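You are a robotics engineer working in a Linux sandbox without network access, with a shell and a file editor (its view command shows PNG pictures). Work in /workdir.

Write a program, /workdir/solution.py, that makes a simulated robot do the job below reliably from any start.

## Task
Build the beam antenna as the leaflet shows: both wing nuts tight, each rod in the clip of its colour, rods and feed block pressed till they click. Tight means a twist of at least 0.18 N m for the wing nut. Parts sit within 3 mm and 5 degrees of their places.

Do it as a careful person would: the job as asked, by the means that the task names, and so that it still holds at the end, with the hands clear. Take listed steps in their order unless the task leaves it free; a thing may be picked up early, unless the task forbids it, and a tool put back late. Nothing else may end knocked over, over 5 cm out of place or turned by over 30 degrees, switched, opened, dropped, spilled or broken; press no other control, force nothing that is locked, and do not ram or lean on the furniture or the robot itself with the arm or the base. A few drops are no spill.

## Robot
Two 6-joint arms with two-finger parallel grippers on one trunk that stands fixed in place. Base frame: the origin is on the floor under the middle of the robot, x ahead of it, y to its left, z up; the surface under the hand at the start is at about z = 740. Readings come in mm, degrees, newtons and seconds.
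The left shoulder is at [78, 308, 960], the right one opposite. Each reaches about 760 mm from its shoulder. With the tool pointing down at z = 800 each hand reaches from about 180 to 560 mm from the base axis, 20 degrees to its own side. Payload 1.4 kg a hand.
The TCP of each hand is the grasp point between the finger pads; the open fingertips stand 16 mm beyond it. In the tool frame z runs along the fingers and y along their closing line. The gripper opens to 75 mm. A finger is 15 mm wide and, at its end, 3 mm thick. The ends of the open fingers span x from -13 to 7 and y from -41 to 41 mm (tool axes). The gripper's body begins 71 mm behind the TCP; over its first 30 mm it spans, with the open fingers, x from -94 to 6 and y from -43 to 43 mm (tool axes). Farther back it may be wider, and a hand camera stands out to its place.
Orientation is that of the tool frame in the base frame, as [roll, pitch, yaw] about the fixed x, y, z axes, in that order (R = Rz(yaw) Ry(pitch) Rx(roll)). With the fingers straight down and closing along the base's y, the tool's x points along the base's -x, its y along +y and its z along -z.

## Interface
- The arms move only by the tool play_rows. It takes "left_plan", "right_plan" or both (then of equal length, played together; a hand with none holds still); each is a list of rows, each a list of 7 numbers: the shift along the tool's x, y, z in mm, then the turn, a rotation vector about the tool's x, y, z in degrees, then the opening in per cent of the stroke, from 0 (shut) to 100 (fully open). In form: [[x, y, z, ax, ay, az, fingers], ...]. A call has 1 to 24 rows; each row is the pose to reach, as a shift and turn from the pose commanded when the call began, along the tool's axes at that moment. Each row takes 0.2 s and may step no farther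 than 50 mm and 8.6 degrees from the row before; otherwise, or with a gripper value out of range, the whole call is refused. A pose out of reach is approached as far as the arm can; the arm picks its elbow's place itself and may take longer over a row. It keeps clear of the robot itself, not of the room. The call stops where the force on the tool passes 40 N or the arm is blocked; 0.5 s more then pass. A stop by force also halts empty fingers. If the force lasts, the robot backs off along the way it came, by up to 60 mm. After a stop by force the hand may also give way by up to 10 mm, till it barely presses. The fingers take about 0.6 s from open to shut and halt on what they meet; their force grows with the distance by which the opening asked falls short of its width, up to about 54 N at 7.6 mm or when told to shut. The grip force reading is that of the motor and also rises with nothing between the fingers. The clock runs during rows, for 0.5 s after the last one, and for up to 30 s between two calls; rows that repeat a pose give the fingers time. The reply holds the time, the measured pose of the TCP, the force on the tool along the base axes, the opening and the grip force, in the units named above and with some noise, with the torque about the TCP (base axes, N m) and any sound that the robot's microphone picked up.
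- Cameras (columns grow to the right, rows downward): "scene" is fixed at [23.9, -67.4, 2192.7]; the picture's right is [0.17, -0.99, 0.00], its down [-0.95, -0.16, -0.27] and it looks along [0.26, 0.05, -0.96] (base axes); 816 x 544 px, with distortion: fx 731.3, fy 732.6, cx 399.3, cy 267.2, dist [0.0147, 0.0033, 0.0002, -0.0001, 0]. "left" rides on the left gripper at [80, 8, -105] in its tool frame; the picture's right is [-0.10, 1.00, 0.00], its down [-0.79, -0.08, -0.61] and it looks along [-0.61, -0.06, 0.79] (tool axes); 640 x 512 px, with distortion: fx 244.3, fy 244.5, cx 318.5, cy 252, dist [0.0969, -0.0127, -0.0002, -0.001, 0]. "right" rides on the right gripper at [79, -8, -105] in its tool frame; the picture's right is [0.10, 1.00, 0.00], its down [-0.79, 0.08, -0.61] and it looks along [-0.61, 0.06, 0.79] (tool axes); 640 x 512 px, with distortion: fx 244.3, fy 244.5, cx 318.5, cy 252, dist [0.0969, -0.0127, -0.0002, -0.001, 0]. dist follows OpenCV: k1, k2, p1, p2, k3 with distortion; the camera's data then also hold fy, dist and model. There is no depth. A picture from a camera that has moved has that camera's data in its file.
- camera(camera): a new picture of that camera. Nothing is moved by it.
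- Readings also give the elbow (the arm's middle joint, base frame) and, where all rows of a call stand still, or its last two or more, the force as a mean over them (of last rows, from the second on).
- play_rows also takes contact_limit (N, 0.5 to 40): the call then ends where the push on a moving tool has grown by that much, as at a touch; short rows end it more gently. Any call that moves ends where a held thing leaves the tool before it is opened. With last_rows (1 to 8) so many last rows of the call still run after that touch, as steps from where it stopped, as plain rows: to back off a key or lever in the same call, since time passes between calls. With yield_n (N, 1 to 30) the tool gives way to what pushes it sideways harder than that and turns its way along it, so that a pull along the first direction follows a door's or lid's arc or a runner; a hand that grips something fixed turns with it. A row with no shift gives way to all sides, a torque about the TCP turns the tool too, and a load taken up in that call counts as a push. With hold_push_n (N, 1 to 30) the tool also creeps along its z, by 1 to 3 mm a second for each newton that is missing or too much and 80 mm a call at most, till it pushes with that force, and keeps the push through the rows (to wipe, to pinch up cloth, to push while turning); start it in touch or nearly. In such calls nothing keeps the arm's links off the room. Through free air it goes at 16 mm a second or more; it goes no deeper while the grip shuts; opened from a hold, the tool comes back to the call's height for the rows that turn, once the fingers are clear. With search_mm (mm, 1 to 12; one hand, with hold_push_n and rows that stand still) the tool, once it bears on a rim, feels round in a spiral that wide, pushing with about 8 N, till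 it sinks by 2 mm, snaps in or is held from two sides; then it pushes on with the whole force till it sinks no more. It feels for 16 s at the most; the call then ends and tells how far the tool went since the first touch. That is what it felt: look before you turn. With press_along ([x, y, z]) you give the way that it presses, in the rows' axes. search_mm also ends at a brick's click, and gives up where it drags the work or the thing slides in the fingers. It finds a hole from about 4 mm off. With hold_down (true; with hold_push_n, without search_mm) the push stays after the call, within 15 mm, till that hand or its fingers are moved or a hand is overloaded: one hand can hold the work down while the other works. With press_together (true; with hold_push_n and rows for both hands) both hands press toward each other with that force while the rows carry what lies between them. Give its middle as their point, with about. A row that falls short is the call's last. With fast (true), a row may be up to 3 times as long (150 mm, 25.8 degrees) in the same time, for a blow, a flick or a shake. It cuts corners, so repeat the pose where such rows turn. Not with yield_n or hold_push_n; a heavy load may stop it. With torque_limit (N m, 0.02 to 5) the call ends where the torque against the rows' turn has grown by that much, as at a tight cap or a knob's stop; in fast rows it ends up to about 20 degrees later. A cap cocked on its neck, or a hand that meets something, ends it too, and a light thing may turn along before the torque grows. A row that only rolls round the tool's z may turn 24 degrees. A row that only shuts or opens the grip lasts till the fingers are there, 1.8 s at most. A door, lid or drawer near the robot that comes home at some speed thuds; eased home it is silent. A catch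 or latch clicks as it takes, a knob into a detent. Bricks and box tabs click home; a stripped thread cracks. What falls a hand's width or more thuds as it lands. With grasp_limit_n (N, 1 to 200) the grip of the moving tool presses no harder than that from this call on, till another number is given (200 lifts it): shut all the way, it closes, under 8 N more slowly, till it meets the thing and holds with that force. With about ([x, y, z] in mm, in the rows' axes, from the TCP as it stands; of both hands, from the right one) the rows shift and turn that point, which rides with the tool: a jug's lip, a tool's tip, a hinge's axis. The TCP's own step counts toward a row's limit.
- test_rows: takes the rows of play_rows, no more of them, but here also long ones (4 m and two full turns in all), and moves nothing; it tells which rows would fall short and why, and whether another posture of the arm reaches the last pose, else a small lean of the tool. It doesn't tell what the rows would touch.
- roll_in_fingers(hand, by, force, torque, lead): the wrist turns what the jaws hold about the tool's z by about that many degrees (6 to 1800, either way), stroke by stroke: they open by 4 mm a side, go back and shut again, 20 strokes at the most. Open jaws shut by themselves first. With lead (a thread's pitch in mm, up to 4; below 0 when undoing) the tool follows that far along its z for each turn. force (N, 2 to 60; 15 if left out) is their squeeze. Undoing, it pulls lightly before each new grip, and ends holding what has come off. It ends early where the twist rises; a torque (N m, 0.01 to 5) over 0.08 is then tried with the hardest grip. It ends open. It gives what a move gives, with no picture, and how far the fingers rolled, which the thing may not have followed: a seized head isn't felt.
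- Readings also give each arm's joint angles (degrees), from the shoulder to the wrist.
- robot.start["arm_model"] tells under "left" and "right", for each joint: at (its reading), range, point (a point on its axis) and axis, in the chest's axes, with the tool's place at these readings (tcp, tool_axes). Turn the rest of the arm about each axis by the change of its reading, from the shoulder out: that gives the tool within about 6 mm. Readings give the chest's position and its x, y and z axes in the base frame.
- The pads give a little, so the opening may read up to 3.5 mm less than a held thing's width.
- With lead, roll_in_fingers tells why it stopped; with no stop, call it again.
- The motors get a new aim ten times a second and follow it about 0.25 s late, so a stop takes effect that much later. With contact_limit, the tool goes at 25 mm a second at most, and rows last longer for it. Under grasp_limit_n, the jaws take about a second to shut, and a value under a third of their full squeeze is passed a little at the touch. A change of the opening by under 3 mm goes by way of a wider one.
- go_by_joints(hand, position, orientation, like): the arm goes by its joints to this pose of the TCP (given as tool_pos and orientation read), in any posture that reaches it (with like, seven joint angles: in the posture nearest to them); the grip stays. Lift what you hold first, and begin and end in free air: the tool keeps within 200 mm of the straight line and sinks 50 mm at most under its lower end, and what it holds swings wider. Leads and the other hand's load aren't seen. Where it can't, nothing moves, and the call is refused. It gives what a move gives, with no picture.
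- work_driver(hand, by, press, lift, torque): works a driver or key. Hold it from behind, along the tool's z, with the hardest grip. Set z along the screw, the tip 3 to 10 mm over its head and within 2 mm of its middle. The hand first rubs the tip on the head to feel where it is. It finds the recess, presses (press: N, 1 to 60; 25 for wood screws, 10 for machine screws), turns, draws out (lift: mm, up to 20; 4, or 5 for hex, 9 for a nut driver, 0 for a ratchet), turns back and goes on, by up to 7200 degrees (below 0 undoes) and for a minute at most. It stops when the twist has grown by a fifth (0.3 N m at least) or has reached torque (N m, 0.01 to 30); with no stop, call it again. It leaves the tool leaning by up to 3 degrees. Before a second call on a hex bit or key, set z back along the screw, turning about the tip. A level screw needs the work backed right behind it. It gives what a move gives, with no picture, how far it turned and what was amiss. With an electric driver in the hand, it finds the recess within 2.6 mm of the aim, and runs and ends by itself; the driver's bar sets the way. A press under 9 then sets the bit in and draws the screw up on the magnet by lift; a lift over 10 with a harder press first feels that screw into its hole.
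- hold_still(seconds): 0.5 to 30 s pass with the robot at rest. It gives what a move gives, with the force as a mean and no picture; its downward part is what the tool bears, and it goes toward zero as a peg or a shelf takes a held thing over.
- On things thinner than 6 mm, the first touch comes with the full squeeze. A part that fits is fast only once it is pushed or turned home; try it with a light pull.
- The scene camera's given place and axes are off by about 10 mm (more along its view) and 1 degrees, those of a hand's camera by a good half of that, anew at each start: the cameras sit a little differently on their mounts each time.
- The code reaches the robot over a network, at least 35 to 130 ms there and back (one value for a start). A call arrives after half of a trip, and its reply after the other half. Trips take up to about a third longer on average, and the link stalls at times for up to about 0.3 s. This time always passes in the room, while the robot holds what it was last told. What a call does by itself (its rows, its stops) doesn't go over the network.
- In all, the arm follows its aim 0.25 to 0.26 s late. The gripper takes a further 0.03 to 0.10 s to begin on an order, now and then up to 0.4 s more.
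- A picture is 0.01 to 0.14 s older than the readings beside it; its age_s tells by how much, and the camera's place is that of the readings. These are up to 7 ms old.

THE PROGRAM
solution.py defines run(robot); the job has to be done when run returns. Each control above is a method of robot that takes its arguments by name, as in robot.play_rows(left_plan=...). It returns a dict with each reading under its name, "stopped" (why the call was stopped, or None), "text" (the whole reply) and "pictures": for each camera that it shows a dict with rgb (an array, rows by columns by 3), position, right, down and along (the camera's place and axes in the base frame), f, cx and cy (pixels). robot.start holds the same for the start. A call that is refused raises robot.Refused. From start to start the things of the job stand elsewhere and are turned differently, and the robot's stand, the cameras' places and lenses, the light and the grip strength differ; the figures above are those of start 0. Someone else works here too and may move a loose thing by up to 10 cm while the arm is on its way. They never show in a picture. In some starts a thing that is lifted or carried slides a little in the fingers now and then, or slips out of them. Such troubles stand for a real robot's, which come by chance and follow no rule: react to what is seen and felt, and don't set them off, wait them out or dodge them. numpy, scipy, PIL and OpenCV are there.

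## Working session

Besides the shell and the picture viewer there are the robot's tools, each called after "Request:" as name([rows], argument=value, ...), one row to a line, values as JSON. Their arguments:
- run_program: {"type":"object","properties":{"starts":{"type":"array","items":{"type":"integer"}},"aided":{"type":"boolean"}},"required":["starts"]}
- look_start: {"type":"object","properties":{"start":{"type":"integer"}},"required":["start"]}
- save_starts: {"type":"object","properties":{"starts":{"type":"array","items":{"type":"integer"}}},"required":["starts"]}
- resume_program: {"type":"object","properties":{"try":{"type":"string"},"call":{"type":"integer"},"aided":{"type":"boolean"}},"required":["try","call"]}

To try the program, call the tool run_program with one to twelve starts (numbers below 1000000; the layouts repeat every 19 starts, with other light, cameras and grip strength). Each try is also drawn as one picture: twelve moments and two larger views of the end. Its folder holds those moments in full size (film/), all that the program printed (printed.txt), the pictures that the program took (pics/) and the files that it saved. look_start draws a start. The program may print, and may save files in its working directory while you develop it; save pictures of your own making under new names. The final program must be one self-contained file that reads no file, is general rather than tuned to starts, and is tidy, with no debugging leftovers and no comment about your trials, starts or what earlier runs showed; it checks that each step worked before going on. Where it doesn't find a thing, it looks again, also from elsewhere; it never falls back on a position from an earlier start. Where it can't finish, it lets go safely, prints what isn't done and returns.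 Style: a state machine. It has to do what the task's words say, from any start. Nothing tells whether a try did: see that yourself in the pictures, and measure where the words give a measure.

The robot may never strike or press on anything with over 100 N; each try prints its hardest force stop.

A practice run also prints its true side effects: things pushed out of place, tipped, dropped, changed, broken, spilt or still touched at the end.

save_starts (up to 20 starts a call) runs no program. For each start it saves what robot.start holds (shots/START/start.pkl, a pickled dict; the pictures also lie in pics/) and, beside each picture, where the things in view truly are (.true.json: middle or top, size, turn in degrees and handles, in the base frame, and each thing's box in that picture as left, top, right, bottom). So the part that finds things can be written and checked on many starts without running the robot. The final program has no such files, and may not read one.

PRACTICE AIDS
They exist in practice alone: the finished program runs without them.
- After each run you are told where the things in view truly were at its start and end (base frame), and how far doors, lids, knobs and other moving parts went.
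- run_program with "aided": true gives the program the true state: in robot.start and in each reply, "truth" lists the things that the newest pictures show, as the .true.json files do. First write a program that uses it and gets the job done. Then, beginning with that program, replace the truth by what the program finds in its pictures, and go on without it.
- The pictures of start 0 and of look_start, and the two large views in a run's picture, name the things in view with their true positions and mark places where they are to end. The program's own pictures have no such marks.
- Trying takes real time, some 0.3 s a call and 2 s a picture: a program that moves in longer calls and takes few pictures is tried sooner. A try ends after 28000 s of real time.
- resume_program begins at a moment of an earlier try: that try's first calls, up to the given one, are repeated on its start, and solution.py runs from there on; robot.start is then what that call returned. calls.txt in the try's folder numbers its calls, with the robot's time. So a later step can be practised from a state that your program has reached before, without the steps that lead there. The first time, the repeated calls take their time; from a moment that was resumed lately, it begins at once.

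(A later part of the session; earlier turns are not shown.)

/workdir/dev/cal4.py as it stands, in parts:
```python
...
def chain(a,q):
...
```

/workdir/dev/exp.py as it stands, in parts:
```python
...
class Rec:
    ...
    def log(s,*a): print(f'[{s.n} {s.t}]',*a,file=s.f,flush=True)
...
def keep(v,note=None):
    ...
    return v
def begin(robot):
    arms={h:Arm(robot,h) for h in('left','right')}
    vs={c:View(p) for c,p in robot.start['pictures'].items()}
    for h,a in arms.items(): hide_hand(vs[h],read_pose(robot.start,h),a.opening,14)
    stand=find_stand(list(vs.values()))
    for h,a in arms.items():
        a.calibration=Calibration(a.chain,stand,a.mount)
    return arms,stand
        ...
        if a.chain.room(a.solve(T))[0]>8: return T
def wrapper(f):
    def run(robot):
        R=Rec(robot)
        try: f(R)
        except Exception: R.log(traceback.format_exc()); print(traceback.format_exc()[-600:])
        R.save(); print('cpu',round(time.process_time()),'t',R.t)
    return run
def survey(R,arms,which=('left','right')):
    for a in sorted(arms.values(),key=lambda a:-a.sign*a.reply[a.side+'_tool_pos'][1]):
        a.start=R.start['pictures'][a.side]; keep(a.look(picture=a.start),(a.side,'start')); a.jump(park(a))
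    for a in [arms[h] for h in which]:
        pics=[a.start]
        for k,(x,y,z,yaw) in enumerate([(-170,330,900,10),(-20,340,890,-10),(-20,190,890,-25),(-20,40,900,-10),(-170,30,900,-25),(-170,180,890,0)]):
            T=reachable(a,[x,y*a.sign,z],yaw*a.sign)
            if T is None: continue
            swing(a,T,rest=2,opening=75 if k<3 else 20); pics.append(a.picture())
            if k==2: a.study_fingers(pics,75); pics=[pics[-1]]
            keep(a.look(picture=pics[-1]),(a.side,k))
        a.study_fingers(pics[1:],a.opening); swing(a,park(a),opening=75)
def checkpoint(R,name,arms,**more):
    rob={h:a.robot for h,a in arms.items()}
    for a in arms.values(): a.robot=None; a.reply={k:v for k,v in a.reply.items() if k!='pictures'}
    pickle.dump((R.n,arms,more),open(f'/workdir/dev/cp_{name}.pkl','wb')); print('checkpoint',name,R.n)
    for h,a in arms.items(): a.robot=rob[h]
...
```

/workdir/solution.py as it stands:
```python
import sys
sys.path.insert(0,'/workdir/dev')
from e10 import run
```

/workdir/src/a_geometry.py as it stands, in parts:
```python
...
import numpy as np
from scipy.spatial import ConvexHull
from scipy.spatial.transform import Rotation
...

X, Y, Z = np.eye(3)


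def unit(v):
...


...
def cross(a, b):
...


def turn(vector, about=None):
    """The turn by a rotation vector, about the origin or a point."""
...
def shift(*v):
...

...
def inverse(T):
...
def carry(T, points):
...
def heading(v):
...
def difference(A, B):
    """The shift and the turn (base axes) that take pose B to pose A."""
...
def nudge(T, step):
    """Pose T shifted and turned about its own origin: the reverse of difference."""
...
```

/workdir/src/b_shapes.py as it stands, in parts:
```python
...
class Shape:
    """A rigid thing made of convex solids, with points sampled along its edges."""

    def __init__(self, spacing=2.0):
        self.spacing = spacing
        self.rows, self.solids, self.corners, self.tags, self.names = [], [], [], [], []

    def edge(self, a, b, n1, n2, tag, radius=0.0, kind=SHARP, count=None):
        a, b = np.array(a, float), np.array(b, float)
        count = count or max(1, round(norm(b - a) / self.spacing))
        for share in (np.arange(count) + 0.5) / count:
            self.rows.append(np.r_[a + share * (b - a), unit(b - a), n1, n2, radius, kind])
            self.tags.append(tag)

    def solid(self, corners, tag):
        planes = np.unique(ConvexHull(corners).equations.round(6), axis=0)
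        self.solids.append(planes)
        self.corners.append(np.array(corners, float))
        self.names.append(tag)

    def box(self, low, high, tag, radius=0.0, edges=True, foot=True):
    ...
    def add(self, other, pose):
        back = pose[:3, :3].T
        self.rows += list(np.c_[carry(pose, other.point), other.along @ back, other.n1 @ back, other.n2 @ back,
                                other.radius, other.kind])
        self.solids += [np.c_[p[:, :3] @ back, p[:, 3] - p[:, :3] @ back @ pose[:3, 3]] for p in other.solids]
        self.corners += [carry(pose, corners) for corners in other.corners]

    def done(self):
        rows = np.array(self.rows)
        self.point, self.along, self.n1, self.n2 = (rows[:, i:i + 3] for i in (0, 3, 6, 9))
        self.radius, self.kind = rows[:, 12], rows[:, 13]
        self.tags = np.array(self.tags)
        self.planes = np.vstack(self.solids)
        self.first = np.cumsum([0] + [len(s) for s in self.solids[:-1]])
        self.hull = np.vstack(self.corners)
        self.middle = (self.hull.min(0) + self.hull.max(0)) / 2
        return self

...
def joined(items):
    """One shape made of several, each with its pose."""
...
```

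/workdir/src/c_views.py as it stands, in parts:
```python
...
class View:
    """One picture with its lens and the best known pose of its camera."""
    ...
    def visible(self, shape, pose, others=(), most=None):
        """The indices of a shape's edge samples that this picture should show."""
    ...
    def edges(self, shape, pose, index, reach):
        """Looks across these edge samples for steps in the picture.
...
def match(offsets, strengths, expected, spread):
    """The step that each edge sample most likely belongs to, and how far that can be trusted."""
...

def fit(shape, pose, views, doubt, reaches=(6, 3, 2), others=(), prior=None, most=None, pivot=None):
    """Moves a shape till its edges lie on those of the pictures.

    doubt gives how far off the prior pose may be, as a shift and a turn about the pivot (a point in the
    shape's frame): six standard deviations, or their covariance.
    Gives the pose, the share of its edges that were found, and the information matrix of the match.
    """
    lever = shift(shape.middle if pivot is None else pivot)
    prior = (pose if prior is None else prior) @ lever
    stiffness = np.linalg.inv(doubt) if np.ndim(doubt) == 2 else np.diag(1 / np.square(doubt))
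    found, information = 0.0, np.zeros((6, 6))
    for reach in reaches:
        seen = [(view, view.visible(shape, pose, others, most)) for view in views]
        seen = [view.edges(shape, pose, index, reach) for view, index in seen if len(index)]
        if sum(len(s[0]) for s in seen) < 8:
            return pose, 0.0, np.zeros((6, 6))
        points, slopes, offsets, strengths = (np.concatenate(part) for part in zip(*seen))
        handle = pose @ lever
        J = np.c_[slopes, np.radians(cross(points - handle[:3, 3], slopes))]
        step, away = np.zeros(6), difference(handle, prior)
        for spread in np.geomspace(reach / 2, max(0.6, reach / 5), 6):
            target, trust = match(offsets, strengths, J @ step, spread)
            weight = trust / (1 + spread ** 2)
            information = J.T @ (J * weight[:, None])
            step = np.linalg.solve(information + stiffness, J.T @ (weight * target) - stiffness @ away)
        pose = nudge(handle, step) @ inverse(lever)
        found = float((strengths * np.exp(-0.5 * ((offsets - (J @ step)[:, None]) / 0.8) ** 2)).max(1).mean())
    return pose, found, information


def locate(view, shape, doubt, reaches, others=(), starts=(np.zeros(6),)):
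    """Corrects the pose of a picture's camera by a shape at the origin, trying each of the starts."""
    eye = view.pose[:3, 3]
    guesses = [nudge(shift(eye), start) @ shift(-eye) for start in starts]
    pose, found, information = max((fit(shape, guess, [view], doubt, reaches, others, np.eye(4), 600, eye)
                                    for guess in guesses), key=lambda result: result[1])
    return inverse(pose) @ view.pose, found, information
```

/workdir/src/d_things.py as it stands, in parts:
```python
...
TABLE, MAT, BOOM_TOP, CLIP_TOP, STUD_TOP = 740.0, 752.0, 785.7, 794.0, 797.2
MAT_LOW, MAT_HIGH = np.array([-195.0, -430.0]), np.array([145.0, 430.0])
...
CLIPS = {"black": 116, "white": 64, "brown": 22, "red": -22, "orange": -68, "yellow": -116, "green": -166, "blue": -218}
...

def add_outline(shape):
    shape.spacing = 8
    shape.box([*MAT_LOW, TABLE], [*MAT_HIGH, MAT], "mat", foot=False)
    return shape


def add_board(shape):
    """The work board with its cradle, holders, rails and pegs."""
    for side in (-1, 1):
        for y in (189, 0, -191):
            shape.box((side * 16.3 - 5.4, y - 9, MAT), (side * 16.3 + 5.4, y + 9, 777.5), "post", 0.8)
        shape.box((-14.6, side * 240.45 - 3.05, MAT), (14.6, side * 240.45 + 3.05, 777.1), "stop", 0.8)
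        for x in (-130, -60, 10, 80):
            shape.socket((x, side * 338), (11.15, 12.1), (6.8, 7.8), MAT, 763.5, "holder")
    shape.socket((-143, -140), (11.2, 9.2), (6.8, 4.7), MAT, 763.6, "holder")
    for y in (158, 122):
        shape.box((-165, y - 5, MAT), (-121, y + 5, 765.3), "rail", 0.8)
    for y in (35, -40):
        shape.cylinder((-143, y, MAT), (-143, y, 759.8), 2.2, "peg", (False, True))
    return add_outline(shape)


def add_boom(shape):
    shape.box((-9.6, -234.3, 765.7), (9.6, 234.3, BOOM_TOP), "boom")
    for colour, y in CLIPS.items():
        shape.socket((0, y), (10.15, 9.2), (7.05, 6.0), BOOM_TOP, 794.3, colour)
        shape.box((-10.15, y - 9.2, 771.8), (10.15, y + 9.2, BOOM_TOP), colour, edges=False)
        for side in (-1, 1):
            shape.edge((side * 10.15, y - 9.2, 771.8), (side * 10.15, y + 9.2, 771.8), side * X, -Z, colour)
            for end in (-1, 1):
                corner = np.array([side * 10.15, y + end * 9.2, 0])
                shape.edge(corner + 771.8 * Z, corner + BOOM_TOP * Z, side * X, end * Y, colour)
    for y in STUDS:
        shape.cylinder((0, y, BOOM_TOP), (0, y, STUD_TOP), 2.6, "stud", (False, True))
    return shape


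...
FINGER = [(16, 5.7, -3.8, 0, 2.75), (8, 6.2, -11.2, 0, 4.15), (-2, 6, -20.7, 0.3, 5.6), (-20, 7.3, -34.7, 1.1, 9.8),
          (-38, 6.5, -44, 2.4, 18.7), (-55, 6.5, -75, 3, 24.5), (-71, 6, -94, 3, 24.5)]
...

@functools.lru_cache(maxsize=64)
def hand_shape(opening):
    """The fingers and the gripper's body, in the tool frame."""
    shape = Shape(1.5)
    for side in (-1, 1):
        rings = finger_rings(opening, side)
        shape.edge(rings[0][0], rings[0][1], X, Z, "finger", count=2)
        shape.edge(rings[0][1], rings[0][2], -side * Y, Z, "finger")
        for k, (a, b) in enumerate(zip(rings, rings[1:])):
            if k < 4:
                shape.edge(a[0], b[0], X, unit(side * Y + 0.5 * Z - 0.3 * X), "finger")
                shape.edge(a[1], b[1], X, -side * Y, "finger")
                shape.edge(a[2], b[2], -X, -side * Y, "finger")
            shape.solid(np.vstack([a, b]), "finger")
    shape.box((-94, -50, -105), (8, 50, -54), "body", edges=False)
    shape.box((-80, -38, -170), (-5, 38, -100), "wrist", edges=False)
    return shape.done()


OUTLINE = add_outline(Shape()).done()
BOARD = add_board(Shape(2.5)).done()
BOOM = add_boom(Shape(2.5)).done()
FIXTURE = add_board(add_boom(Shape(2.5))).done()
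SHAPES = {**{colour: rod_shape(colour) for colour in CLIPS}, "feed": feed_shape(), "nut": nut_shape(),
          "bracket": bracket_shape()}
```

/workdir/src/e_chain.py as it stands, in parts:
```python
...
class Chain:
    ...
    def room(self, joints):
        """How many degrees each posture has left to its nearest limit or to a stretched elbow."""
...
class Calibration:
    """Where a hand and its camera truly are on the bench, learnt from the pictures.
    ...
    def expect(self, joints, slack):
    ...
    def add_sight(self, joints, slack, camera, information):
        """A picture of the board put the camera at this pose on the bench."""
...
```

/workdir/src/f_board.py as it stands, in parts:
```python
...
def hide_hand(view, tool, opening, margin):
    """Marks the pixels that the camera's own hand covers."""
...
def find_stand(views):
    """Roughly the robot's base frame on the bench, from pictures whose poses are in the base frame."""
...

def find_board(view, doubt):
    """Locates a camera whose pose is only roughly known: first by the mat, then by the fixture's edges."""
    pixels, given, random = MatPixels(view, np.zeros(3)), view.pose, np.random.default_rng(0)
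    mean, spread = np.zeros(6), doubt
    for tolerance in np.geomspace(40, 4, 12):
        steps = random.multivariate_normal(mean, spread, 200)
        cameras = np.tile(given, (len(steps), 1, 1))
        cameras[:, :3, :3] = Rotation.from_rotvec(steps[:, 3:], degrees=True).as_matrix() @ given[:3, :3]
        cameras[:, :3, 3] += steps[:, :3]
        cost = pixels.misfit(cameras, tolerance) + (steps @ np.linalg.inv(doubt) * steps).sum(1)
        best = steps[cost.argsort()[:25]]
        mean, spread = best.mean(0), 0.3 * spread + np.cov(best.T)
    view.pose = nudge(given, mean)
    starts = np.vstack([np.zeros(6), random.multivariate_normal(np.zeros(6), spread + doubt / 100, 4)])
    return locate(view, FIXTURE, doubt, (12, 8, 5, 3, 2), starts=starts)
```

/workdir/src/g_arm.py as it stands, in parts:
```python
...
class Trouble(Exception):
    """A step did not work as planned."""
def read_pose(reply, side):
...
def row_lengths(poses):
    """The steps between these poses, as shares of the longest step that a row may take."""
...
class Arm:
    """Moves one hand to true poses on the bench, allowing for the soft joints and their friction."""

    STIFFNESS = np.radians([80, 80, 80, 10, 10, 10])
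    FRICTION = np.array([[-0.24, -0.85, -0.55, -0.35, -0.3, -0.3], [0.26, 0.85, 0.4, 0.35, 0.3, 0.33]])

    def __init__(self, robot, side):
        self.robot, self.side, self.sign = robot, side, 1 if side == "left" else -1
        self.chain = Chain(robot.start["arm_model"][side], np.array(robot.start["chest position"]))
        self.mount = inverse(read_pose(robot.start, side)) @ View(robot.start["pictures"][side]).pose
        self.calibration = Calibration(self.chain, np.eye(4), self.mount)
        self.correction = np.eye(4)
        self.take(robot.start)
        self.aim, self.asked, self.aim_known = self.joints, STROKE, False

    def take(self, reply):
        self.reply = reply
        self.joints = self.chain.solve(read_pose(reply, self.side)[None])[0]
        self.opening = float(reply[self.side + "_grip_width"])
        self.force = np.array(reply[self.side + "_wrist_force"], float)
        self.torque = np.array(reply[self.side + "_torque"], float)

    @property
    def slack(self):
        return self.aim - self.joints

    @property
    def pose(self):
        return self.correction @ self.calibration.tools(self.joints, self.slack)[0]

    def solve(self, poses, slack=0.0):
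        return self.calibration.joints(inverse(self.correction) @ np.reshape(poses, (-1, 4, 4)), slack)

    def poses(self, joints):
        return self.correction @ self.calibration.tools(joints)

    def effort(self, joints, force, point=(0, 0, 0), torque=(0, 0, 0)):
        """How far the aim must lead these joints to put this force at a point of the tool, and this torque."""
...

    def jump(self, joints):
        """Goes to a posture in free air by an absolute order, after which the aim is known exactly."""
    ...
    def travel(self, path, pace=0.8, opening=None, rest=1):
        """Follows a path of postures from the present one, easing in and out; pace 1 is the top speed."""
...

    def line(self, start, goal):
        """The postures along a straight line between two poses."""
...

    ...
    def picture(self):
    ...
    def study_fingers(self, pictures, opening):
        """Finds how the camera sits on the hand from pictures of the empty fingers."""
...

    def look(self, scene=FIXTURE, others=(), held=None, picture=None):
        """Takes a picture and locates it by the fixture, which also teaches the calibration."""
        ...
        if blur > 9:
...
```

View /workdir/v/s.png

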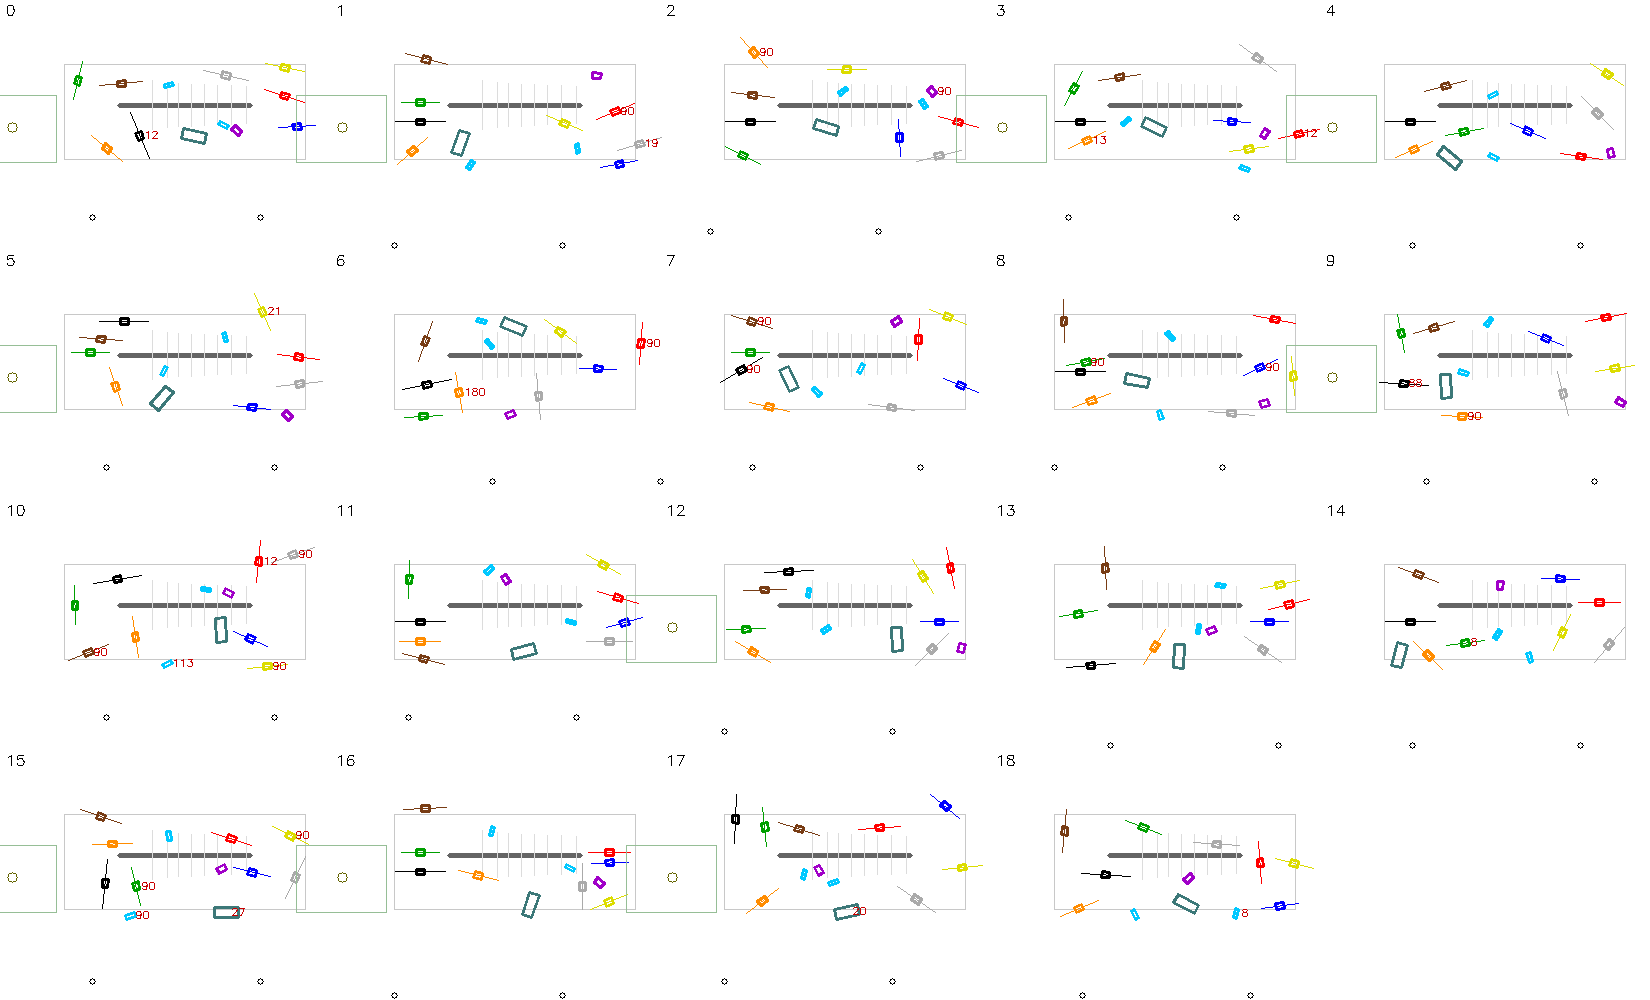

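```bash
cd /workdir; cp -r src dev/src_v0; python - <<'EOF'
import re
s=open('src/b_shapes.py').read()
# drop the tags, add surface clouds
s=s.replace("self.rows, self.solids, self.corners, self.tags, self.names = [], [], [], [], []","self.rows, self.solids, self.corners, self.clouds = [], [], [], []")
s=s.replace("            self.tags.append(tag)\n","").replace("        self.tags = np.array(self.tags)\n","")
s=s.replace('''    def solid(self, corners, tag):
        planes = np.unique(ConvexHull(corners).equations.round(6), axis=0)
        self.solids.append(planes)
        self.corners.append(np.array(corners, float))
        self.names.append(tag)
''','''    def solid(self, corners):
        corners = np.array(corners, float)
        planes = np.unique(ConvexHull(corners).equations.round(6), axis=0)
        self.solids.append(planes)
        self.corners.append(corners)
        if np.ptp(corners, axis=0).prod() < 1e6:
            ticks = [np.linspace(a, b, int((b - a) / 2.5) + 2) for a, b in zip(corners.min(0), corners.max(0))]
            grid = np.stack(np.meshgrid(*ticks), -1).reshape(-1, 3)
            heights = grid @ planes[:, :3].T + planes[:, 3]
            height, nearest = heights.max(1), planes[heights.argmax(1), :3]
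            self.clouds.append((grid - height[:, None] * nearest)[abs(height) < 1.1])
''')
s=s.replace(", tag)",")").replace(", tag,",",")
s=s.replace("        self.corners += [carry(pose, corners) for corners in other.corners]\n","        self.corners += [carry(pose, corners) for corners in other.corners]\n        self.clouds.append(carry(pose, other.cloud))\n")
s=s.replace("        self.hull = np.vstack(self.corners)\n","        self.hull, self.cloud = np.vstack(self.corners), np.vstack([np.zeros((0, 3)), *self.clouds])\n")
s=s.replace("with points sampled along its edges.","with points sampled along its edges and over its surface.")
open('src/b_shapes.py','w').write(s)

s=open('src/d_things.py').read()
s=re.sub(r', "(mat|post|stop|holder|rail|peg|boom|stud|body|plug|socket|bar|bore|wing|plate|hole|saddle|stripe|finger|wrist)"','',s)
s=s.replace(", 794.3, colour)",", 794.3)").replace("BOOM_TOP), colour, edges","BOOM_TOP), edges").replace("-Z, colour)","-Z)").replace("end * Y, colour)","end * Y)").replace("for colour, y in CLIPS.items():\n        shape.socket","for y in CLIPS.values():\n        shape.socket")
s=s.replace('''def add_outline(shape):
    shape.spacing = 8
    shape.box([*MAT_LOW, TABLE], [*MAT_HIGH, MAT], foot=False)
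    return shape


def add_board(shape):
    """The work board with its cradle, holders, rails and pegs."""
''','''def board_shape():
    """The work board with its cradle, holders, rails and pegs."""
    shape = Shape(2.5)
''').replace("    return add_outline(shape)\n","    shape.spacing = 8\n    shape.box([*MAT_LOW, TABLE], [*MAT_HIGH, MAT], foot=False)\n    return shape.done()\n")
s=s.replace("def add_boom(shape):\n","def boom_shape():\n    shape = Shape(2.5)\n").replace("(False, True))\n    return shape\n","(False, True))\n    return shape.done()\n")
s=s.replace('''OUTLINE = add_outline(Shape()).done()
BOARD = add_board(Shape(2.5)).done()
BOOM = add_boom(Shape(2.5)).done()
FIXTURE = add_board(add_boom(Shape(2.5))).done()
''','''@functools.lru_cache(maxsize=64)
def hand_balls(opening):
    """Balls (x, y, z, radius) that cover the hand, with more to spare the farther they are from the fingertips."""
    balls, table = [], np.array(FINGER, float)[::-1]
    for z in (14.7, 12, 9, 5.5, 1.5, -3, -8.5, -15, -23, -32, -42, -53, -65):
        front, back, inner, outer = (np.interp(z, table[:, 0], column) for column in table[:, 1:].T)
        for share in np.linspace(0, 1, int((front - back) / (3 + 0.11 * (16 - z))) + 1):
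            half = np.interp(share, (0, 1), ((outer - inner) / 2, 1.2))
            x = np.interp(share, (0, 1), (front - (outer - inner) / 2, back + 1.2))
            balls += [(x, side * (opening / 2 + inner + half), z, half + 0.05 * (16 - z)) for side in (-1, 1)]
    balls += [(x, y, -80, 14) for x in (-85, -65, -45, -25, -3) for y in (-38, -19, 0, 19, 38)]
    balls += [(0, y, -62, 12) for y in (-40, -20, 0, 20, 40)]
    balls += [(x, y, -110, 26) for x in (-72, -40, -10) for y in (-25, 25)]
    balls += [(80, y, -105, 29) for y in (-8, 8)] + [(40, 0, -120, 30)] + [(-44, 0, z, 48) for z in (-150, -190, -230)]
    return np.array(balls)


BOARD, BOOM = board_shape(), boom_shape()
FIXTURE = joined([(BOARD, np.eye(4)), (BOOM, np.eye(4))])
''')
open('src/d_things.py','w').write(s)

s=open('src/c_views.py').read()
i=s.index("def fit(shape")
s=s[:i]+'''def fit_together(shapes, poses, priors, views, covariance, pivot, reaches, others, most):
    """Moves shapes till their edges lie on those of the pictures.

    The covariance tells how far off the prior poses may be, each by a shift and a turn about the pivot.
    Gives the poses, for each shape how well each edge sample was found, and the information matrix of the match.
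    """
    stiffness, count = np.linalg.inv(covariance), len(shapes)
    levers = [shift(carry(inverse(prior), pivot)) for prior in priors]
    for reach in reaches:
        rows = []
        for k, (shape, pose) in enumerate(zip(shapes, poses)):
            rest = [*others, *(item for j, item in enumerate(zip(shapes, poses)) if j != k)]
            for view in views:
                if len(index := view.visible(shape, pose, rest, most)):
                    points, slopes, offsets, strengths = view.edges(shape, pose, index, reach)
                    J = np.zeros((len(index), count, 6))
                    J[:, k] = np.c_[slopes, np.radians(cross(points - (pose @ levers[k])[:3, 3], slopes))]
                    rows.append((J.reshape(len(index), -1), offsets, strengths, np.full(len(index), k)))
        if sum(len(row[0]) for row in rows) < 8:
            return poses, [np.zeros(1)] * count, np.zeros_like(stiffness)
        J, offsets, strengths, owner = (np.concatenate(column) for column in zip(*rows))
        away = np.concatenate([difference(pose @ lever, prior @ lever)
                               for pose, prior, lever in zip(poses, priors, levers)])
        step = np.zeros(6 * count)
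        for spread in np.geomspace(reach / 2, max(0.6, reach / 5), 6):
            target, trust = match(offsets, strengths, J @ step, spread)
            weight = trust / (1 + spread ** 2)
            information = J.T @ (J * weight[:, None])
            step = np.linalg.solve(information + stiffness, J.T @ (weight * target) - stiffness @ away)
        poses = [nudge(pose @ lever, part) @ inverse(lever)
                 for pose, lever, part in zip(poses, levers, step.reshape(-1, 6))]
    found = (strengths * np.exp(-0.5 * ((offsets - (J @ step)[:, None]) / 0.8) ** 2)).max(1)
    return poses, [found[owner == k] for k in range(count)], information


def fit(shape, pose, views, doubt, reaches=(6, 3, 2), others=(), prior=None, most=None, pivot=None):
    """Fits one shape; doubt is a covariance or six standard deviations, about the pivot or the shape's middle.

    Gives the pose, the share of its edges that were found, and the information matrix.
    """
    prior = pose if prior is None else prior
    pivot = carry(prior, shape.middle) if pivot is None else pivot
    covariance = doubt if np.ndim(doubt) == 2 else np.diag(np.square(doubt))
    poses, found, information = fit_together([shape], [pose], [prior], views, covariance, pivot, reaches, others, most)
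    return poses[0], float(found[0].sum() / (len(found[0]) + 3)), information


def lever_matrix(offset):
    """Takes a small shift and turn about one point to the same move about a point at this offset from it."""
    M = np.eye(6)
    M[:3, 3:] = np.radians(cross(np.eye(3), offset)).T
    return M
'''
open('src/c_views.py','w').write(s)

s=open('src/f_board.py').read()
i=s.index("def find_board")
s=s[:i]+s[i:].replace('''    return locate(view, FIXTURE, doubt, (12, 8, 5, 3, 2), starts=starts)
''','''    eye = view.pose[:3, 3]
    results = [fit(FIXTURE, nudge(shift(eye), start) @ shift(-eye), [view], doubt, (12, 8, 5, 3, 2), (), np.eye(4),
                   600, eye) for start in starts]
    board = max(results, key=lambda result: result[1])[0]
    view.pose = given
    return inverse(board) @ nudge(given, mean)
''')
s+='''

# ---------------------------------------------------------------------------- the bench


def shape_of(name):
    return SHAPES[name.split()[0]]


def ground(points):
    """The height of the mat or the table under these points."""
    inside = ((points[..., :2] > MAT_LOW - 2) & (points[..., :2] < MAT_HIGH + 2)).all(-1)
    return np.where(inside, MAT, TABLE)


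def headroom(points):
    """How far these points are from the ground, and from the zones behind and beside the board that are kept free."""
    x, y, z = points[..., 0], abs(points[..., 1]), points[..., 2]
    behind = np.maximum.reduce([0.58 * (z - TABLE) - 0.81 * (x - 178), y - 250, z - 1010])
    beside = np.maximum.reduce([495 - y, 0.7 * (z - 822 - (y - 495)), z - 875])
    return np.minimum.reduce([z - ground(points), behind, beside])


class Obstacles:
    """Surface points that the hand and its load must keep clear of."""

    FAR = 16.0

    def __init__(self, clouds):
        points = np.vstack(clouds)
        self.tree, self.top = cKDTree(points, balanced_tree=False), points[:, 2].max()

    def clearance(self, poses, balls, floor=True):
        """For rows of poses: the least gap that these balls leave, up to FAR."""
        poses = np.reshape(poses, (-1, 4, 4))
        points = balls[:, :3] @ poses[:, :3, :3].transpose(0, 2, 1) + poses[:, None, :3, 3]
        radius = np.broadcast_to(balls[:, 3], points.shape[:2])
        gaps = np.minimum(headroom(points) - radius if floor else np.full(radius.shape, self.FAR), self.FAR)
        for low, high in ((-9, 6), (6, 15), (15, 50)):
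            near = (radius > low) & (radius <= high) & (points[..., 2] - radius < self.top + self.FAR)
            distance = self.tree.query(points[near], eps=0.05, distance_upper_bound=high + self.FAR)[0]
            gaps[near] = np.minimum(gaps[near], distance - radius[near])
        return gaps.min(1)


class Bench:
    """What is known of the bench: where the boom lies, what is on it, and where the loose parts are."""

    BOOM_DOUBT = np.diag([0.8, 2.0, 0.15, 0.03, 0.6, 0.15]) ** 2

    def __init__(self):
        self.boom, self.assembly = np.eye(4), BOOM
        self.mounted, self.loose = {}, {}

    def mount(self, name, seat):
        """Notes a part as sitting on the boom, at a pose in the boom's frame; None takes it off."""
        self.loose.pop(name, None)
        self.mounted = {key: pose for key, pose in {**self.mounted, name: seat}.items() if pose is not None}
        self.assembly = joined([(BOOM, np.eye(4)), *((shape_of(key), pose) for key, pose in self.mounted.items())])

    def parts(self, without=None):
        return [(shape_of(name), pose) for name, pose in self.loose.items() if name != without]

    def things(self, without=None):
        return [(BOARD, np.eye(4)), (self.assembly, self.boom), *self.parts(without)]

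    def obstacles(self, without=None, more=()):
        return Obstacles([carry(pose, shape.cloud) for shape, pose in [*self.things(without), *more]])

    def locate(self, view, doubt, reaches, others, start=None):
        """Finds a picture's camera by the board and the boom, which may have slid in its cradle.

        Gives the camera's pose, the share of edges found, the information on the camera, and the boom's pose.
        """
        eye = view.pose[:3, 3]
        moved = np.eye(4) if start is None else view.pose @ inverse(start)
        lever = lever_matrix(eye - BOOM.middle)
        play = lever @ self.BOOM_DOUBT @ lever.T
        covariance = np.block([[doubt, doubt], [doubt, doubt + play]])
        rest = shift(*self.boom[:2, 3], 0) @ turn(heading(self.boom[:3, 0]) * Z)
        (board, boom), found, information = fit_together(
            [BOARD, self.assembly], [moved, moved @ rest], [np.eye(4), rest], [view], covariance, eye, reaches,
            [*others, *self.parts()], 450)
        on_boom = information[6:, 6:]
        information = information[:6, :6] + np.linalg.solve(np.eye(6) + on_boom @ play, on_boom)
        found = np.concatenate(found)
        return inverse(board) @ view.pose, found.sum() / (len(found) + 10), information, inverse(board) @ boom
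'''
open('src/f_board.py','w').write(s)
s=open('src/a_geometry.py').read()
s=s.replace("import ConvexHull","import ConvexHull, cKDTree")
open('src/a_geometry.py','w').write(s)
EOF
grep -n 'tag\|"' src/b_shapes.py src/d_things.py | grep -v '"""' | cut -c1-150
```

```text
src/d_things.py:8:CLIPS = {"black": 116, "white": 64, "brown": 22, "red": -22, "orange": -68, "yellow": -116, "green": -166, "blue": -218}
src/d_things.py:9:LENGTHS = {"black": 176, "white": 164, "brown": 154, "red": 150, "orange": 146, "yellow": 142, "green": 138,
src/d_things.py:10:           "blue": 134}
src/d_things.py:54:    if colour == "white":
src/d_things.py:145:SHAPES = {**{colour: rod_shape(colour) for colour in CLIPS}, "feed": feed_shape(), "nut": nut_shape(),
src/d_things.py:146:          "bracket": bracket_shape()}
```

```bash
cd /workdir; python - <<'EOF'
s=open('src/g_arm.py').read()
s=s.replace('''    def __init__(self, robot, side):
        self.robot, self.side, self.sign = robot, side, 1 if side == "left" else -1
''','''    TUCKED = np.array([0, 5, 95, 76, 90, 0.0])

    def __init__(self, robot, side, bench):
        self.robot, self.side, self.bench, self.sign = robot, side, bench, 1 if side == "left" else -1
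''').replace('''0.3, 0.33]])

    TUCKED''','''0.3, 0.33]])
    TUCKED''')
s=s.replace('''        self.correction = np.eye(4)
        self.take(robot.start)
''','''        self.correction, self.load = np.eye(4), None
        self.parking = self.TUCKED + [40 * self.sign * self.chain.axes[0, 2], 0, 0, 0, 0, 0]
        self.take(robot.start)
''')
s=s.replace('''    def solve(self, poses, slack=0.0):
''','''    @property
    def base(self):
        return carry(self.calibration.stand, self.chain.points[0])

    def solve(self, poses, slack=0.0):
''')
s=s.replace('''    def effort(self''','''    def room(self, poses):
        return self.chain.room(self.solve(poses))

    def balls(self, opening=None):
        """The balls that cover the hand and its load."""
        hand = hand_balls(round(self.opening if opening is None else max(opening, self.opening)))
        return hand if self.load is None else np.vstack([hand, part_balls(*self.load)])

    def effort(self''')
i=s.index("    def line(self")
s=s[:i]+'''    def transit(self, goal, opening=None):
        """Goes to a posture through free air, on as low a way as clears everything."""
        if not self.aim_known:
            self.jump(self.joints)
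        self.correction = np.eye(4)
        obstacles, balls, share = self.bench.obstacles(), self.balls(opening), np.linspace(0, 1, 49)[:, None]
        best = None
        for tuck, lift in ((0, 0), (0, 4), (0.15, 3), (0, 9), (0.3, 6), (0.1, 14), (0.5, 9), (0.8, 9), (1, 15)):
            wait = min(0.25, 0.012 * lift + 0.2 * tuck)
            path = self.joints + (goal - self.joints) * ease((share - wait) / (1 - 2 * wait))
            rise = ease(np.minimum(share, 1 - share) / 0.35)
            path += rise * (tuck * (self.TUCKED - path) * [0, 1, 1, 1, 1, 0] - [0, lift, 0, 0, 0, 0])
            poses = self.poses(path)
            gaps, gone = obstacles.clearance(poses, balls), np.r_[0, np.cumsum(row_lengths(poses))]
            wanted = np.minimum(14, np.minimum(gaps[0] + 12 * gone, gaps[-1] + 12 * (gone[-1] - gone)) - 1)
            lack = (wanted - gaps).max()
            if best is None or lack < best[0]:
                best = lack, path, (gaps - np.minimum(0, wanted)).min()
            if lack <= 0:
                break
        if best[2] < -1:
            raise Trouble(f"the {self.side} arm has no free way")
        self.travel(best[1][1:], 0.85, opening, 2)

    def park(self):
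        if abs(self.joints - self.parking).max() > 4:
            self.transit(self.parking)

    def viewpoint(self, target, height, swing=0):
        """A posture with the hand at this height from which the camera looks as steeply as it can at the target."""
        azimuth, mount = heading(target - self.base), self.calibration.mount
        sight, poses, slants = unit(mount[:3, 2] - 0.12 * mount[:3, 1]), [], []
        for lean, back, side in itertools.product(range(0, 41, 8), (24, 16, 8, 0), (0, -25, 25)):
            T = turn(azimuth * Z) @ turn(-lean * Y) @ turn((swing + side) * Z) @ turn(back * Y) @ DOWN
            ray, eye = T[:3, :3] @ sight, T[:3, :3] @ mount[:3, 3]
            distance = (height + eye[2] - target[2]) / max(-ray[2], 0.2)
            poses.append(shift(target - distance * ray - eye) @ T)
            slants.append(distance + abs(side))
        poses = np.array(poses)
        good = (self.room(poses) > 6) & (self.bench.obstacles().clearance(poses, self.balls(STROKE)) > 10)
        return self.solve(poses[np.argmin(np.where(good, slants, np.inf))])[0] if good.any() else None

'''+s[i:]
i=s.index("    def look(self")
s=s[:i]+'''    def look(self, picture=None, learn=True):
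        """Takes a picture and locates it on the bench, which also teaches the calibration and finds the boom."""
        view, calibration, bench = View(picture or self.picture()), self.calibration, self.bench
        view.pose, doubt = calibration.expect(self.joints, self.slack)
        expected, tool = view.pose, view.pose @ inverse(calibration.mount)
        hide_hand(view, tool, self.opening, 3 if calibration.glances else 14)
        others = [(shape_of(self.load[0]), tool @ self.load[1])] if self.load else []
        blur = 240 * np.sqrt(np.trace(doubt[:3, :3]) / 200 ** 2 + np.radians(1) ** 2 * np.trace(doubt[3:, 3:]))
        start = find_board(view, doubt) if blur > 9 else None
        pose, view.found, information, boom = bench.locate(view, doubt, (7, 4, 2), others, start)
        if view.found < 0.55:
            pose, view.found, information, boom = bench.locate(view, 9 * doubt, (14, 8, 4, 2), others, start)
        if view.found > 0.52:
            view.pose, bench.boom = pose, boom
            if learn:
                calibration.add_sight(self.joints, self.slack, pose, information)
        self.correction = view.pose @ inverse(calibration.expect(self.joints, self.slack)[0])
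        view.tool, view.surprise = view.pose @ inverse(calibration.mount), difference(pose, expected)
        return view
'''
open('src/g_arm.py','w').write(s)
s=open('src/f_board.py').read()
s=s.replace('''def ground(points):''','''def part_balls(name, pose):
    cloud = shape_of(name).cloud
    cloud = cloud[np.unique(np.floor(cloud / 4).astype(int), axis=0, return_index=True)[1]]
    return np.c_[carry(pose, cloud), np.full(len(cloud), 1.0)]


def ground(points):''')
open('src/f_board.py','w').write(s)
s=open('src/a_geometry.py').read()
s=s.replace("X, Y, Z = np.eye(3)\n","X, Y, Z = np.eye(3)\nDOWN = np.diag([-1.0, 1, -1, 1])\n")
s+='''

def ease(share):
    share = np.clip(share, 0, 1)
    return share * share * (3 - 2 * share)
'''
open('src/a_geometry.py','w').write(s)
s=open('dev/exp.py').read()
i=s.index("def begin(robot)"); j=s.index("def wrapper")
s=s[:i]+s[j:]
i=s.index("def survey("); j=s.index("def checkpoint")
s=s[:i]+s[j:]
open('dev/exp.py','w').write(s)
EOF
cat > dev/e11.py <<'EOF'
from exp import *
def main(R):
    bench=Bench(); arms={h:Arm(R,h,bench) for h in('left','right')}
    vs={c:View(p) for c,p in R.start['pictures'].items()}
    for h,a in arms.items(): hide_hand(vs[h],read_pose(R.start,h),a.opening,14)
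    stand=find_stand(list(vs.values()))
    for h,a in arms.items():
        a.calibration=Calibration(a.chain,stand,a.mount); a.study_fingers([R.start['pictures'][h]],a.opening)
        v=keep(a.look(R.start['pictures'][h]),(h,'start')); R.log(h,v.found,v.surprise)
    for a in sorted(arms.values(),key=lambda a:-a.sign*a.reply[a.side+'_tool_pos'][1]): a.jump(a.parking)
    middle=np.mean([a.base[1] for a in arms.values()])
    for a in arms.values():
        ys=[y for y in (400,240,80,-80,-240,-400) if (y-middle)*a.sign>0][::a.sign]
        targets=[np.array([x,y,MAT]) for x,row in ((-160,ys),(60,ys[::-1])) for y in row]
        pics=[]
        for k,t in enumerate(targets):
            q=a.viewpoint(t,885)
            if q is None: R.log('none',t); continue
            a.transit(q,75 if k<len(ys) else 20); pics.append(a.picture())
            if len(pics)==len(ys): R.log('fingers',a.study_fingers(pics,a.opening)); pics=[pics[-1]]; last=pics.pop()
            else: last=pics[-1]
            v=keep(a.look(last),(a.side,k)); R.log(a.side,t,a.pose[:3,3],round(v.found,2),v.surprise,bench.boom[:3,3])
        a.transit(a.parking,75)
    checkpoint(R,'survey%d'%int(os.getcwd().split('start')[-1]),arms,bench=bench)
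run=wrapper(main)
EOF
sed -i 's/e10/e11/' solution.py; cd dev; python -c "
import time;t=time.time()
from exp import *
print(time.time()-t,len(BOARD.cloud),len(BOOM.cloud),{k:len(s.cloud) for k,s in SHAPES.items()},len(hand_balls(30)))
b=Bench();t=time.time();o=b.obstacles();print(time.time()-t)
P=np.array([shift(x,100,790)@DOWN for x in np.linspace(-100,100,200)]);t=time.time();g=o.clearance(P,hand_balls(30));print(time.time()-t,g[::10])
"
```

```text
0.5796070098876953 9048 13338 {'black': 1068, 'white': 1356, 'brown': 1004, 'red': 988, 'orange': 972, 'yellow': 956, 'green': 956, 'blue': 940, 'feed': 596, 'nut': 274, 'bracket': 1548} 196
0.003756999969482422
0.03649330139160156 [16.   16.   16.   16.   16.   11.93  4.15 -0.87 -1.2  -1.92 -1.81 -2.8   3.48 13.32 16.   16.   16.   16.   16.   16.  ]
```

Request:
run_program(starts=[0,1])

```text
start 0: the program ran to its end; ended at 43 s after 28 calls; force stops 0; side effects: none; picture: runs/021_start0/film.png
truly, at the start (base frame, mm): mast bracket middle [349.0, -61.0, 758.0], turned 78.0 degrees; black antenna rod middle [350.0, 131.0, 768.0], turned 112.0 degrees; white antenna rod middle [565.0, -177.0, 768.0], turned 167.0 degrees; brown antenna rod middle [536.0, 197.0, 764.0], turned 5.0 degrees; red antenna rod middle [492.0, -386.0, 764.0], turned -18.0 degrees; orange antenna rod middle [305.0, 249.0, 764.0], turned 140.0 degrees; yellow antenna rod middle [593.0, -388.0, 764.0], turned 168.0 degrees; green antenna rod middle [547.0, 352.0, 764.0], turned -104.0 degrees; blue antenna rod middle [382.0, -430.0, 764.0], turned -177.0 degrees; purple feed block middle [369.0, -215.0, 767.0], turned 140.0 degrees; wing nut middle [532.0, 28.0, 762.0], turned 104.0 degrees; wing nut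 middle [389.0, -168.0, 762.0], turned 59.0 degrees; teal t-shirt middle [379.0, 585.0, 778.0], its own corners (two of the hem, then the upper outer ends) [[388.0, 707.0, 746.0], [369.0, 559.0, 745.0], [436.0, 579.0, 745.0], [403.0, 623.0, 750.0]], the middle of its top edge [405.0, 628.0, 770.0], 18% lying open; laundry basket middle [375.0, 590.0, 780.0], turned -90.0 degrees; antenna boom middle [460.0, -30.0, 782.0], turned -90.0 degrees; beam antenna work board middle [435.0, -30.0, 759.0], turned -90.0 degrees
truly, at the end (base frame, mm): mast bracket middle [349.0, -61.0, 758.0], turned 78.0 degrees; black antenna rod middle [350.0, 131.0, 768.0], turned 112.0 degrees; white antenna rod middle [565.0, -177.0, 768.0], turned 167.0 degrees; brown antenna rod middle [536.0, 197.0, 764.0], turned 5.0 degrees; red antenna rod middle [492.0, -386.0, 764.0], turned -18.0 degrees; orange antenna rod middle [305.0, 249.0, 764.0], turned 140.0 degrees; yellow antenna rod middle [593.0, -388.0, 764.0], turned 168.0 degrees; green antenna rod middle [547.0, 352.0, 764.0], turned -104.0 degrees; blue antenna rod middle [382.0, -430.0, 764.0], turned -177.0 degrees; purple feed block middle [369.0, -215.0, 767.0], turned 140.0 degrees; wing nut middle [532.0, 28.0, 762.0], turned 104.0 degrees; wing nut middle [389.0, -168.0, 762.0], turned 59.0 degrees; teal t-shirt middle [379.0, 585.0, 778.0], its own corners (two of the hem, then the upper outer ends) [[388.0, 707.0, 746.0], [369.0, 559.0, 745.0], [436.0, 579.0, 745.0], [403.0, 623.0, 750.0]], the middle of its top edge [405.0, 628.0, 770.0], 18% lying open; laundry basket middle [375.0, 590.0, 780.0], turned -90.0 degrees; folded teal t-shirt middle [638.0, 519.0, 771.0], turned -89.0 degrees; folded teal t-shirt middle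 [635.0, 522.0, 750.0], turned -91.0 degrees
checkpoint survey0 28
cpu 4 t 42.8

start 1: the program ran to its end; ended at 45 s after 28 calls; force stops 0; side effects: none; picture: runs/021_start1/film.png
truly, at the start (base frame, mm): mast bracket middle [425.0, 64.0, 758.0], turned -20.0 degrees; black antenna rod middle [500.0, 208.0, 768.0], turned 0.0 degrees; white antenna rod middle [421.0, -575.0, 757.0], turned 16.0 degrees; brown antenna rod middle [723.0, 187.0, 752.0], turned -15.0 degrees; red antenna rod middle [536.0, -489.0, 762.0], turned 22.0 degrees; orange antenna rod middle [395.0, 236.0, 764.0], turned -138.0 degrees; yellow antenna rod middle [495.0, -307.0, 764.0], turned 157.0 degrees; green antenna rod middle [570.0, 208.0, 768.0], turned 0.0 degrees; blue antenna rod middle [349.0, -503.0, 752.0], turned -170.0 degrees; purple feed block middle [665.0, -422.0, 767.0], turned -3.0 degrees; wing nut middle [345.0, 29.0, 750.0], turned -36.0 degrees; wing nut middle [405.0, -354.0, 762.0], turned -174.0 degrees; antenna boom middle [560.0, -130.0, 782.0], turned -90.0 degrees; beam antenna work board middle [535.0, -130.0, 759.0], turned -90.0 degrees
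truly, at the end (base frame, mm): mast bracket middle [425.0, 64.0, 758.0], turned -20.0 degrees; black antenna rod middle [500.0, 208.0, 768.0], turned 0.0 degrees; white antenna rod middle [421.0, -575.0, 757.0], turned 16.0 degrees; brown antenna rod middle [723.0, 187.0, 752.0], turned -15.0 degrees; red antenna rod middle [536.0, -489.0, 762.0], turned 22.0 degrees; orange antenna rod middle [395.0, 236.0, 764.0], turned -138.0 degrees; yellow antenna rod middle [495.0, -307.0, 764.0], turned 157.0 degrees; green antenna rod middle [570.0, 208.0, 768.0], turned 0.0 degrees; blue antenna rod middle [349.0, -503.0, 752.0], turned -170.0 degrees; purple feed block middle [665.0, -422.0, 767.0], turned -3.0 degrees; wing nut middle [345.0, 29.0, 750.0], turned -36.0 degrees; wing nut middle [405.0, -354.0, 762.0], turned -174.0 degrees; teal t-shirt middle [479.0, 485.0, 778.0], its own corners (two of the hem, then the upper outer ends) [[488.0, 607.0, 746.0], [469.0, 459.0, 745.0], [536.0, 479.0, 745.0], [503.0, 523.0, 750.0]], the middle of its top edge [505.0, 527.0, 770.0], 18% lying open; laundry basket middle [475.0, 490.0, 780.0], turned -90.0 degrees
checkpoint survey1 28
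cpu 5 t 44.7
```

```bash
cd /workdir; cat runs/021_start*/log.txt | cut -c1-170
```

```text
[0 0] left 0.824397903480207 [ 6.87 -3.61  4.63 -1.22  3.35  0.99]
[0 0] right 0.8096410595961925 [ 2.83  1.17  2.2  -0.56  1.3   1.  ]
[4 6.6] left [-160.  400.  752.] [-164.95  408.47  882.31] 0.61 [ 5.08  2.54  0.74  0.1  -0.09  0.03] [6.35 0.08 0.05]
[6 9.5] left [-160.  240.  752.] [-161.01  251.58  889.77] 0.62 [-0.94  1.32  1.96  0.17 -0.43 -0.14] [ 4.9   2.9  -0.04]
[8 12.2] fingers 0.8385736081242875
[8 12.2] left [-160.   80.  752.] [-170.45  106.91  882.4 ] 0.78 [ 0.54 -1.44 -0.94  0.47 -0.11 -0.13] [ 2.36  0.1  -0.14]
[10 14.9] left [ 60.  80. 752.] [  1.74 120.98 883.22] 0.78 [-1.6  -0.78 -1.12  0.5   0.04  0.11] [-2.24  0.    0.01]
[12 17.4] left [ 60. 240. 752.] [ 12.35 255.07 885.13] 0.81 [-0.43 -0.05 -0.66  0.13 -0.22 -0.04] [-6.83 -0.3   0.07]
[14 20.1] fingers 0.8261008035089296
[14 20.1] left [ 60. 400. 752.] [ 10.17 398.89 882.82] 0.75 [-0.31 -0.43  0.13 -0.15 -0.11 -0.06] [-7.99 -0.19  0.06]
[17 25.9] right [-160. -400.  752.] [-161.91 -401.67  882.24] 0.64 [-0.23 -0.25 -0.96  0.67 -0.74 -0.18] [-7.28  0.21 -0.02]
[19 29.1] right [-160. -240.  752.] [-159.92 -240.55  884.54] 0.79 [ 2.99  0.96 -1.14  0.19  0.35  0.11] [-4.34 -1.45  0.09]
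[21 31.9] fingers 0.8200621638691092
[21 31.9] right [-160.  -80.  752.] [-174.24  -95.42  882.77] 0.62 [-0.48 -0.79 -0.59  0.05  0.09 -0.05] [-1.47  0.16 -0.01]
[23 34.7] right [ 60. -80. 752.] [   0.96 -104.    883.59] 0.78 [-0.25  0.03 -0.08 -0.07  0.12  0.09] [ 2.05 -0.04 -0.02]
[25 37.2] right [  60. -240.  752.] [  -4.85 -247.86  885.07] 0.81 [-0.47  0.86  0.51  0.    0.12  0.08] [ 0.93 -0.01  0.01]
[27 39.6] fingers 0.8632718941109429
[27 39.6] right [  60. -400.  752.] [  -1.83 -385.6   884.67] 0.83 [ 0.12 -0.41 -0.29  0.02 -0.01 -0.05] [-1.4   0.02 -0.01]
[0 0] left 0.819058623842956 [ 1.22 15.61  3.18  0.23  2.76 -0.34]
[0 0] right 0.723821716690404 [-4.11 11.94  0.59 -0.68  0.26 -1.67]
[4 7.8] left [-160.  400.  752.] [-185.18  414.54  886.18] 0.73 [-0.8   0.04  1.93 -0.42 -1.34  0.34] [ 3.87 -2.96 -0.25]
[6 10.8] fingers 0.7967098705285246
[6 10.8] left [-160.  240.  752.] [-195.88  276.33  884.59] 0.85 [ 2.46 -0.77 -1.06  0.25  0.4  -0.21] [ 3.87 -2.96 -0.  ]
[8 14.5] left [ 60. 240. 752.] [-32.28 283.96 886.17] 0.75 [-1.2  -0.68  0.83 -0.08  0.32 -0.12] [ 2.76 -0.42 -0.03]
[10 17.0] fingers 0.8529469591978422
[10 17.0] left [ 60. 400. 752.] [-40.03 417.61 883.73] 0.73 [-0.43  0.53  0.5  -0.11  0.12  0.06] [ 0.26 -0.3  -0.06]
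[13 23.1] right [-160. -400.  752.] [-189.45 -373.89  881.79] 0.84 [ 7.92  2.12 -0.88  0.7   0.04  0.08] [ 2.7  0.1 -0. ]
[15 26.0] right [-160. -240.  752.] [-183.84 -235.85  885.11] 0.79 [ 0.81  0.23 -0.32  0.06 -0.1   0.02] [ 5.42  0.38 -0.02]
[17 28.7] right [-160.  -80.  752.] [-183.98  -87.16  883.96] 0.84 [ 0.5  -0.4  -0.1  -0.04  0.03  0.03] [7.1  2.51 0.02]
[19 31.2] fingers 0.8419556043477763
[19 31.2] right [-160.   80.  752.] [-194.6    54.48  883.26] 0.85 [-0.53  0.56 -0.21  0.03 -0.11 -0.  ] [ 3.29 -0.05 -0.18]
[21 34.0] right [ 60.  80. 752.] [-57.84  23.4  882.97] 0.79 [-0.98 -0.41  0.42 -0.13  0.42  0.11] [ 5.21 -0.21  0.02]
[23 36.5] right [ 60. -80. 752.] [-35.31 -97.51 883.82] 0.78 [-0.84 -0.21 -0.07  0.04  0.3  -0.04] [ 2.83 -0.   -0.04]
[25 39.0] right [  60. -240.  752.] [ -34.68 -230.19  884.2 ] 0.82 [-0.28  0.06  0.02  0.03  0.13 -0.08] [3.95 0.16 0.01]
[27 41.5] fingers 0.816176079824656
[27 41.5] right [  60. -400.  752.] [ -59.69 -354.38  884.28] 0.83 [ 0.01  0.2  -0.16  0.05  0.01 -0.05] [ 2.27  0.15 -0.04]
```

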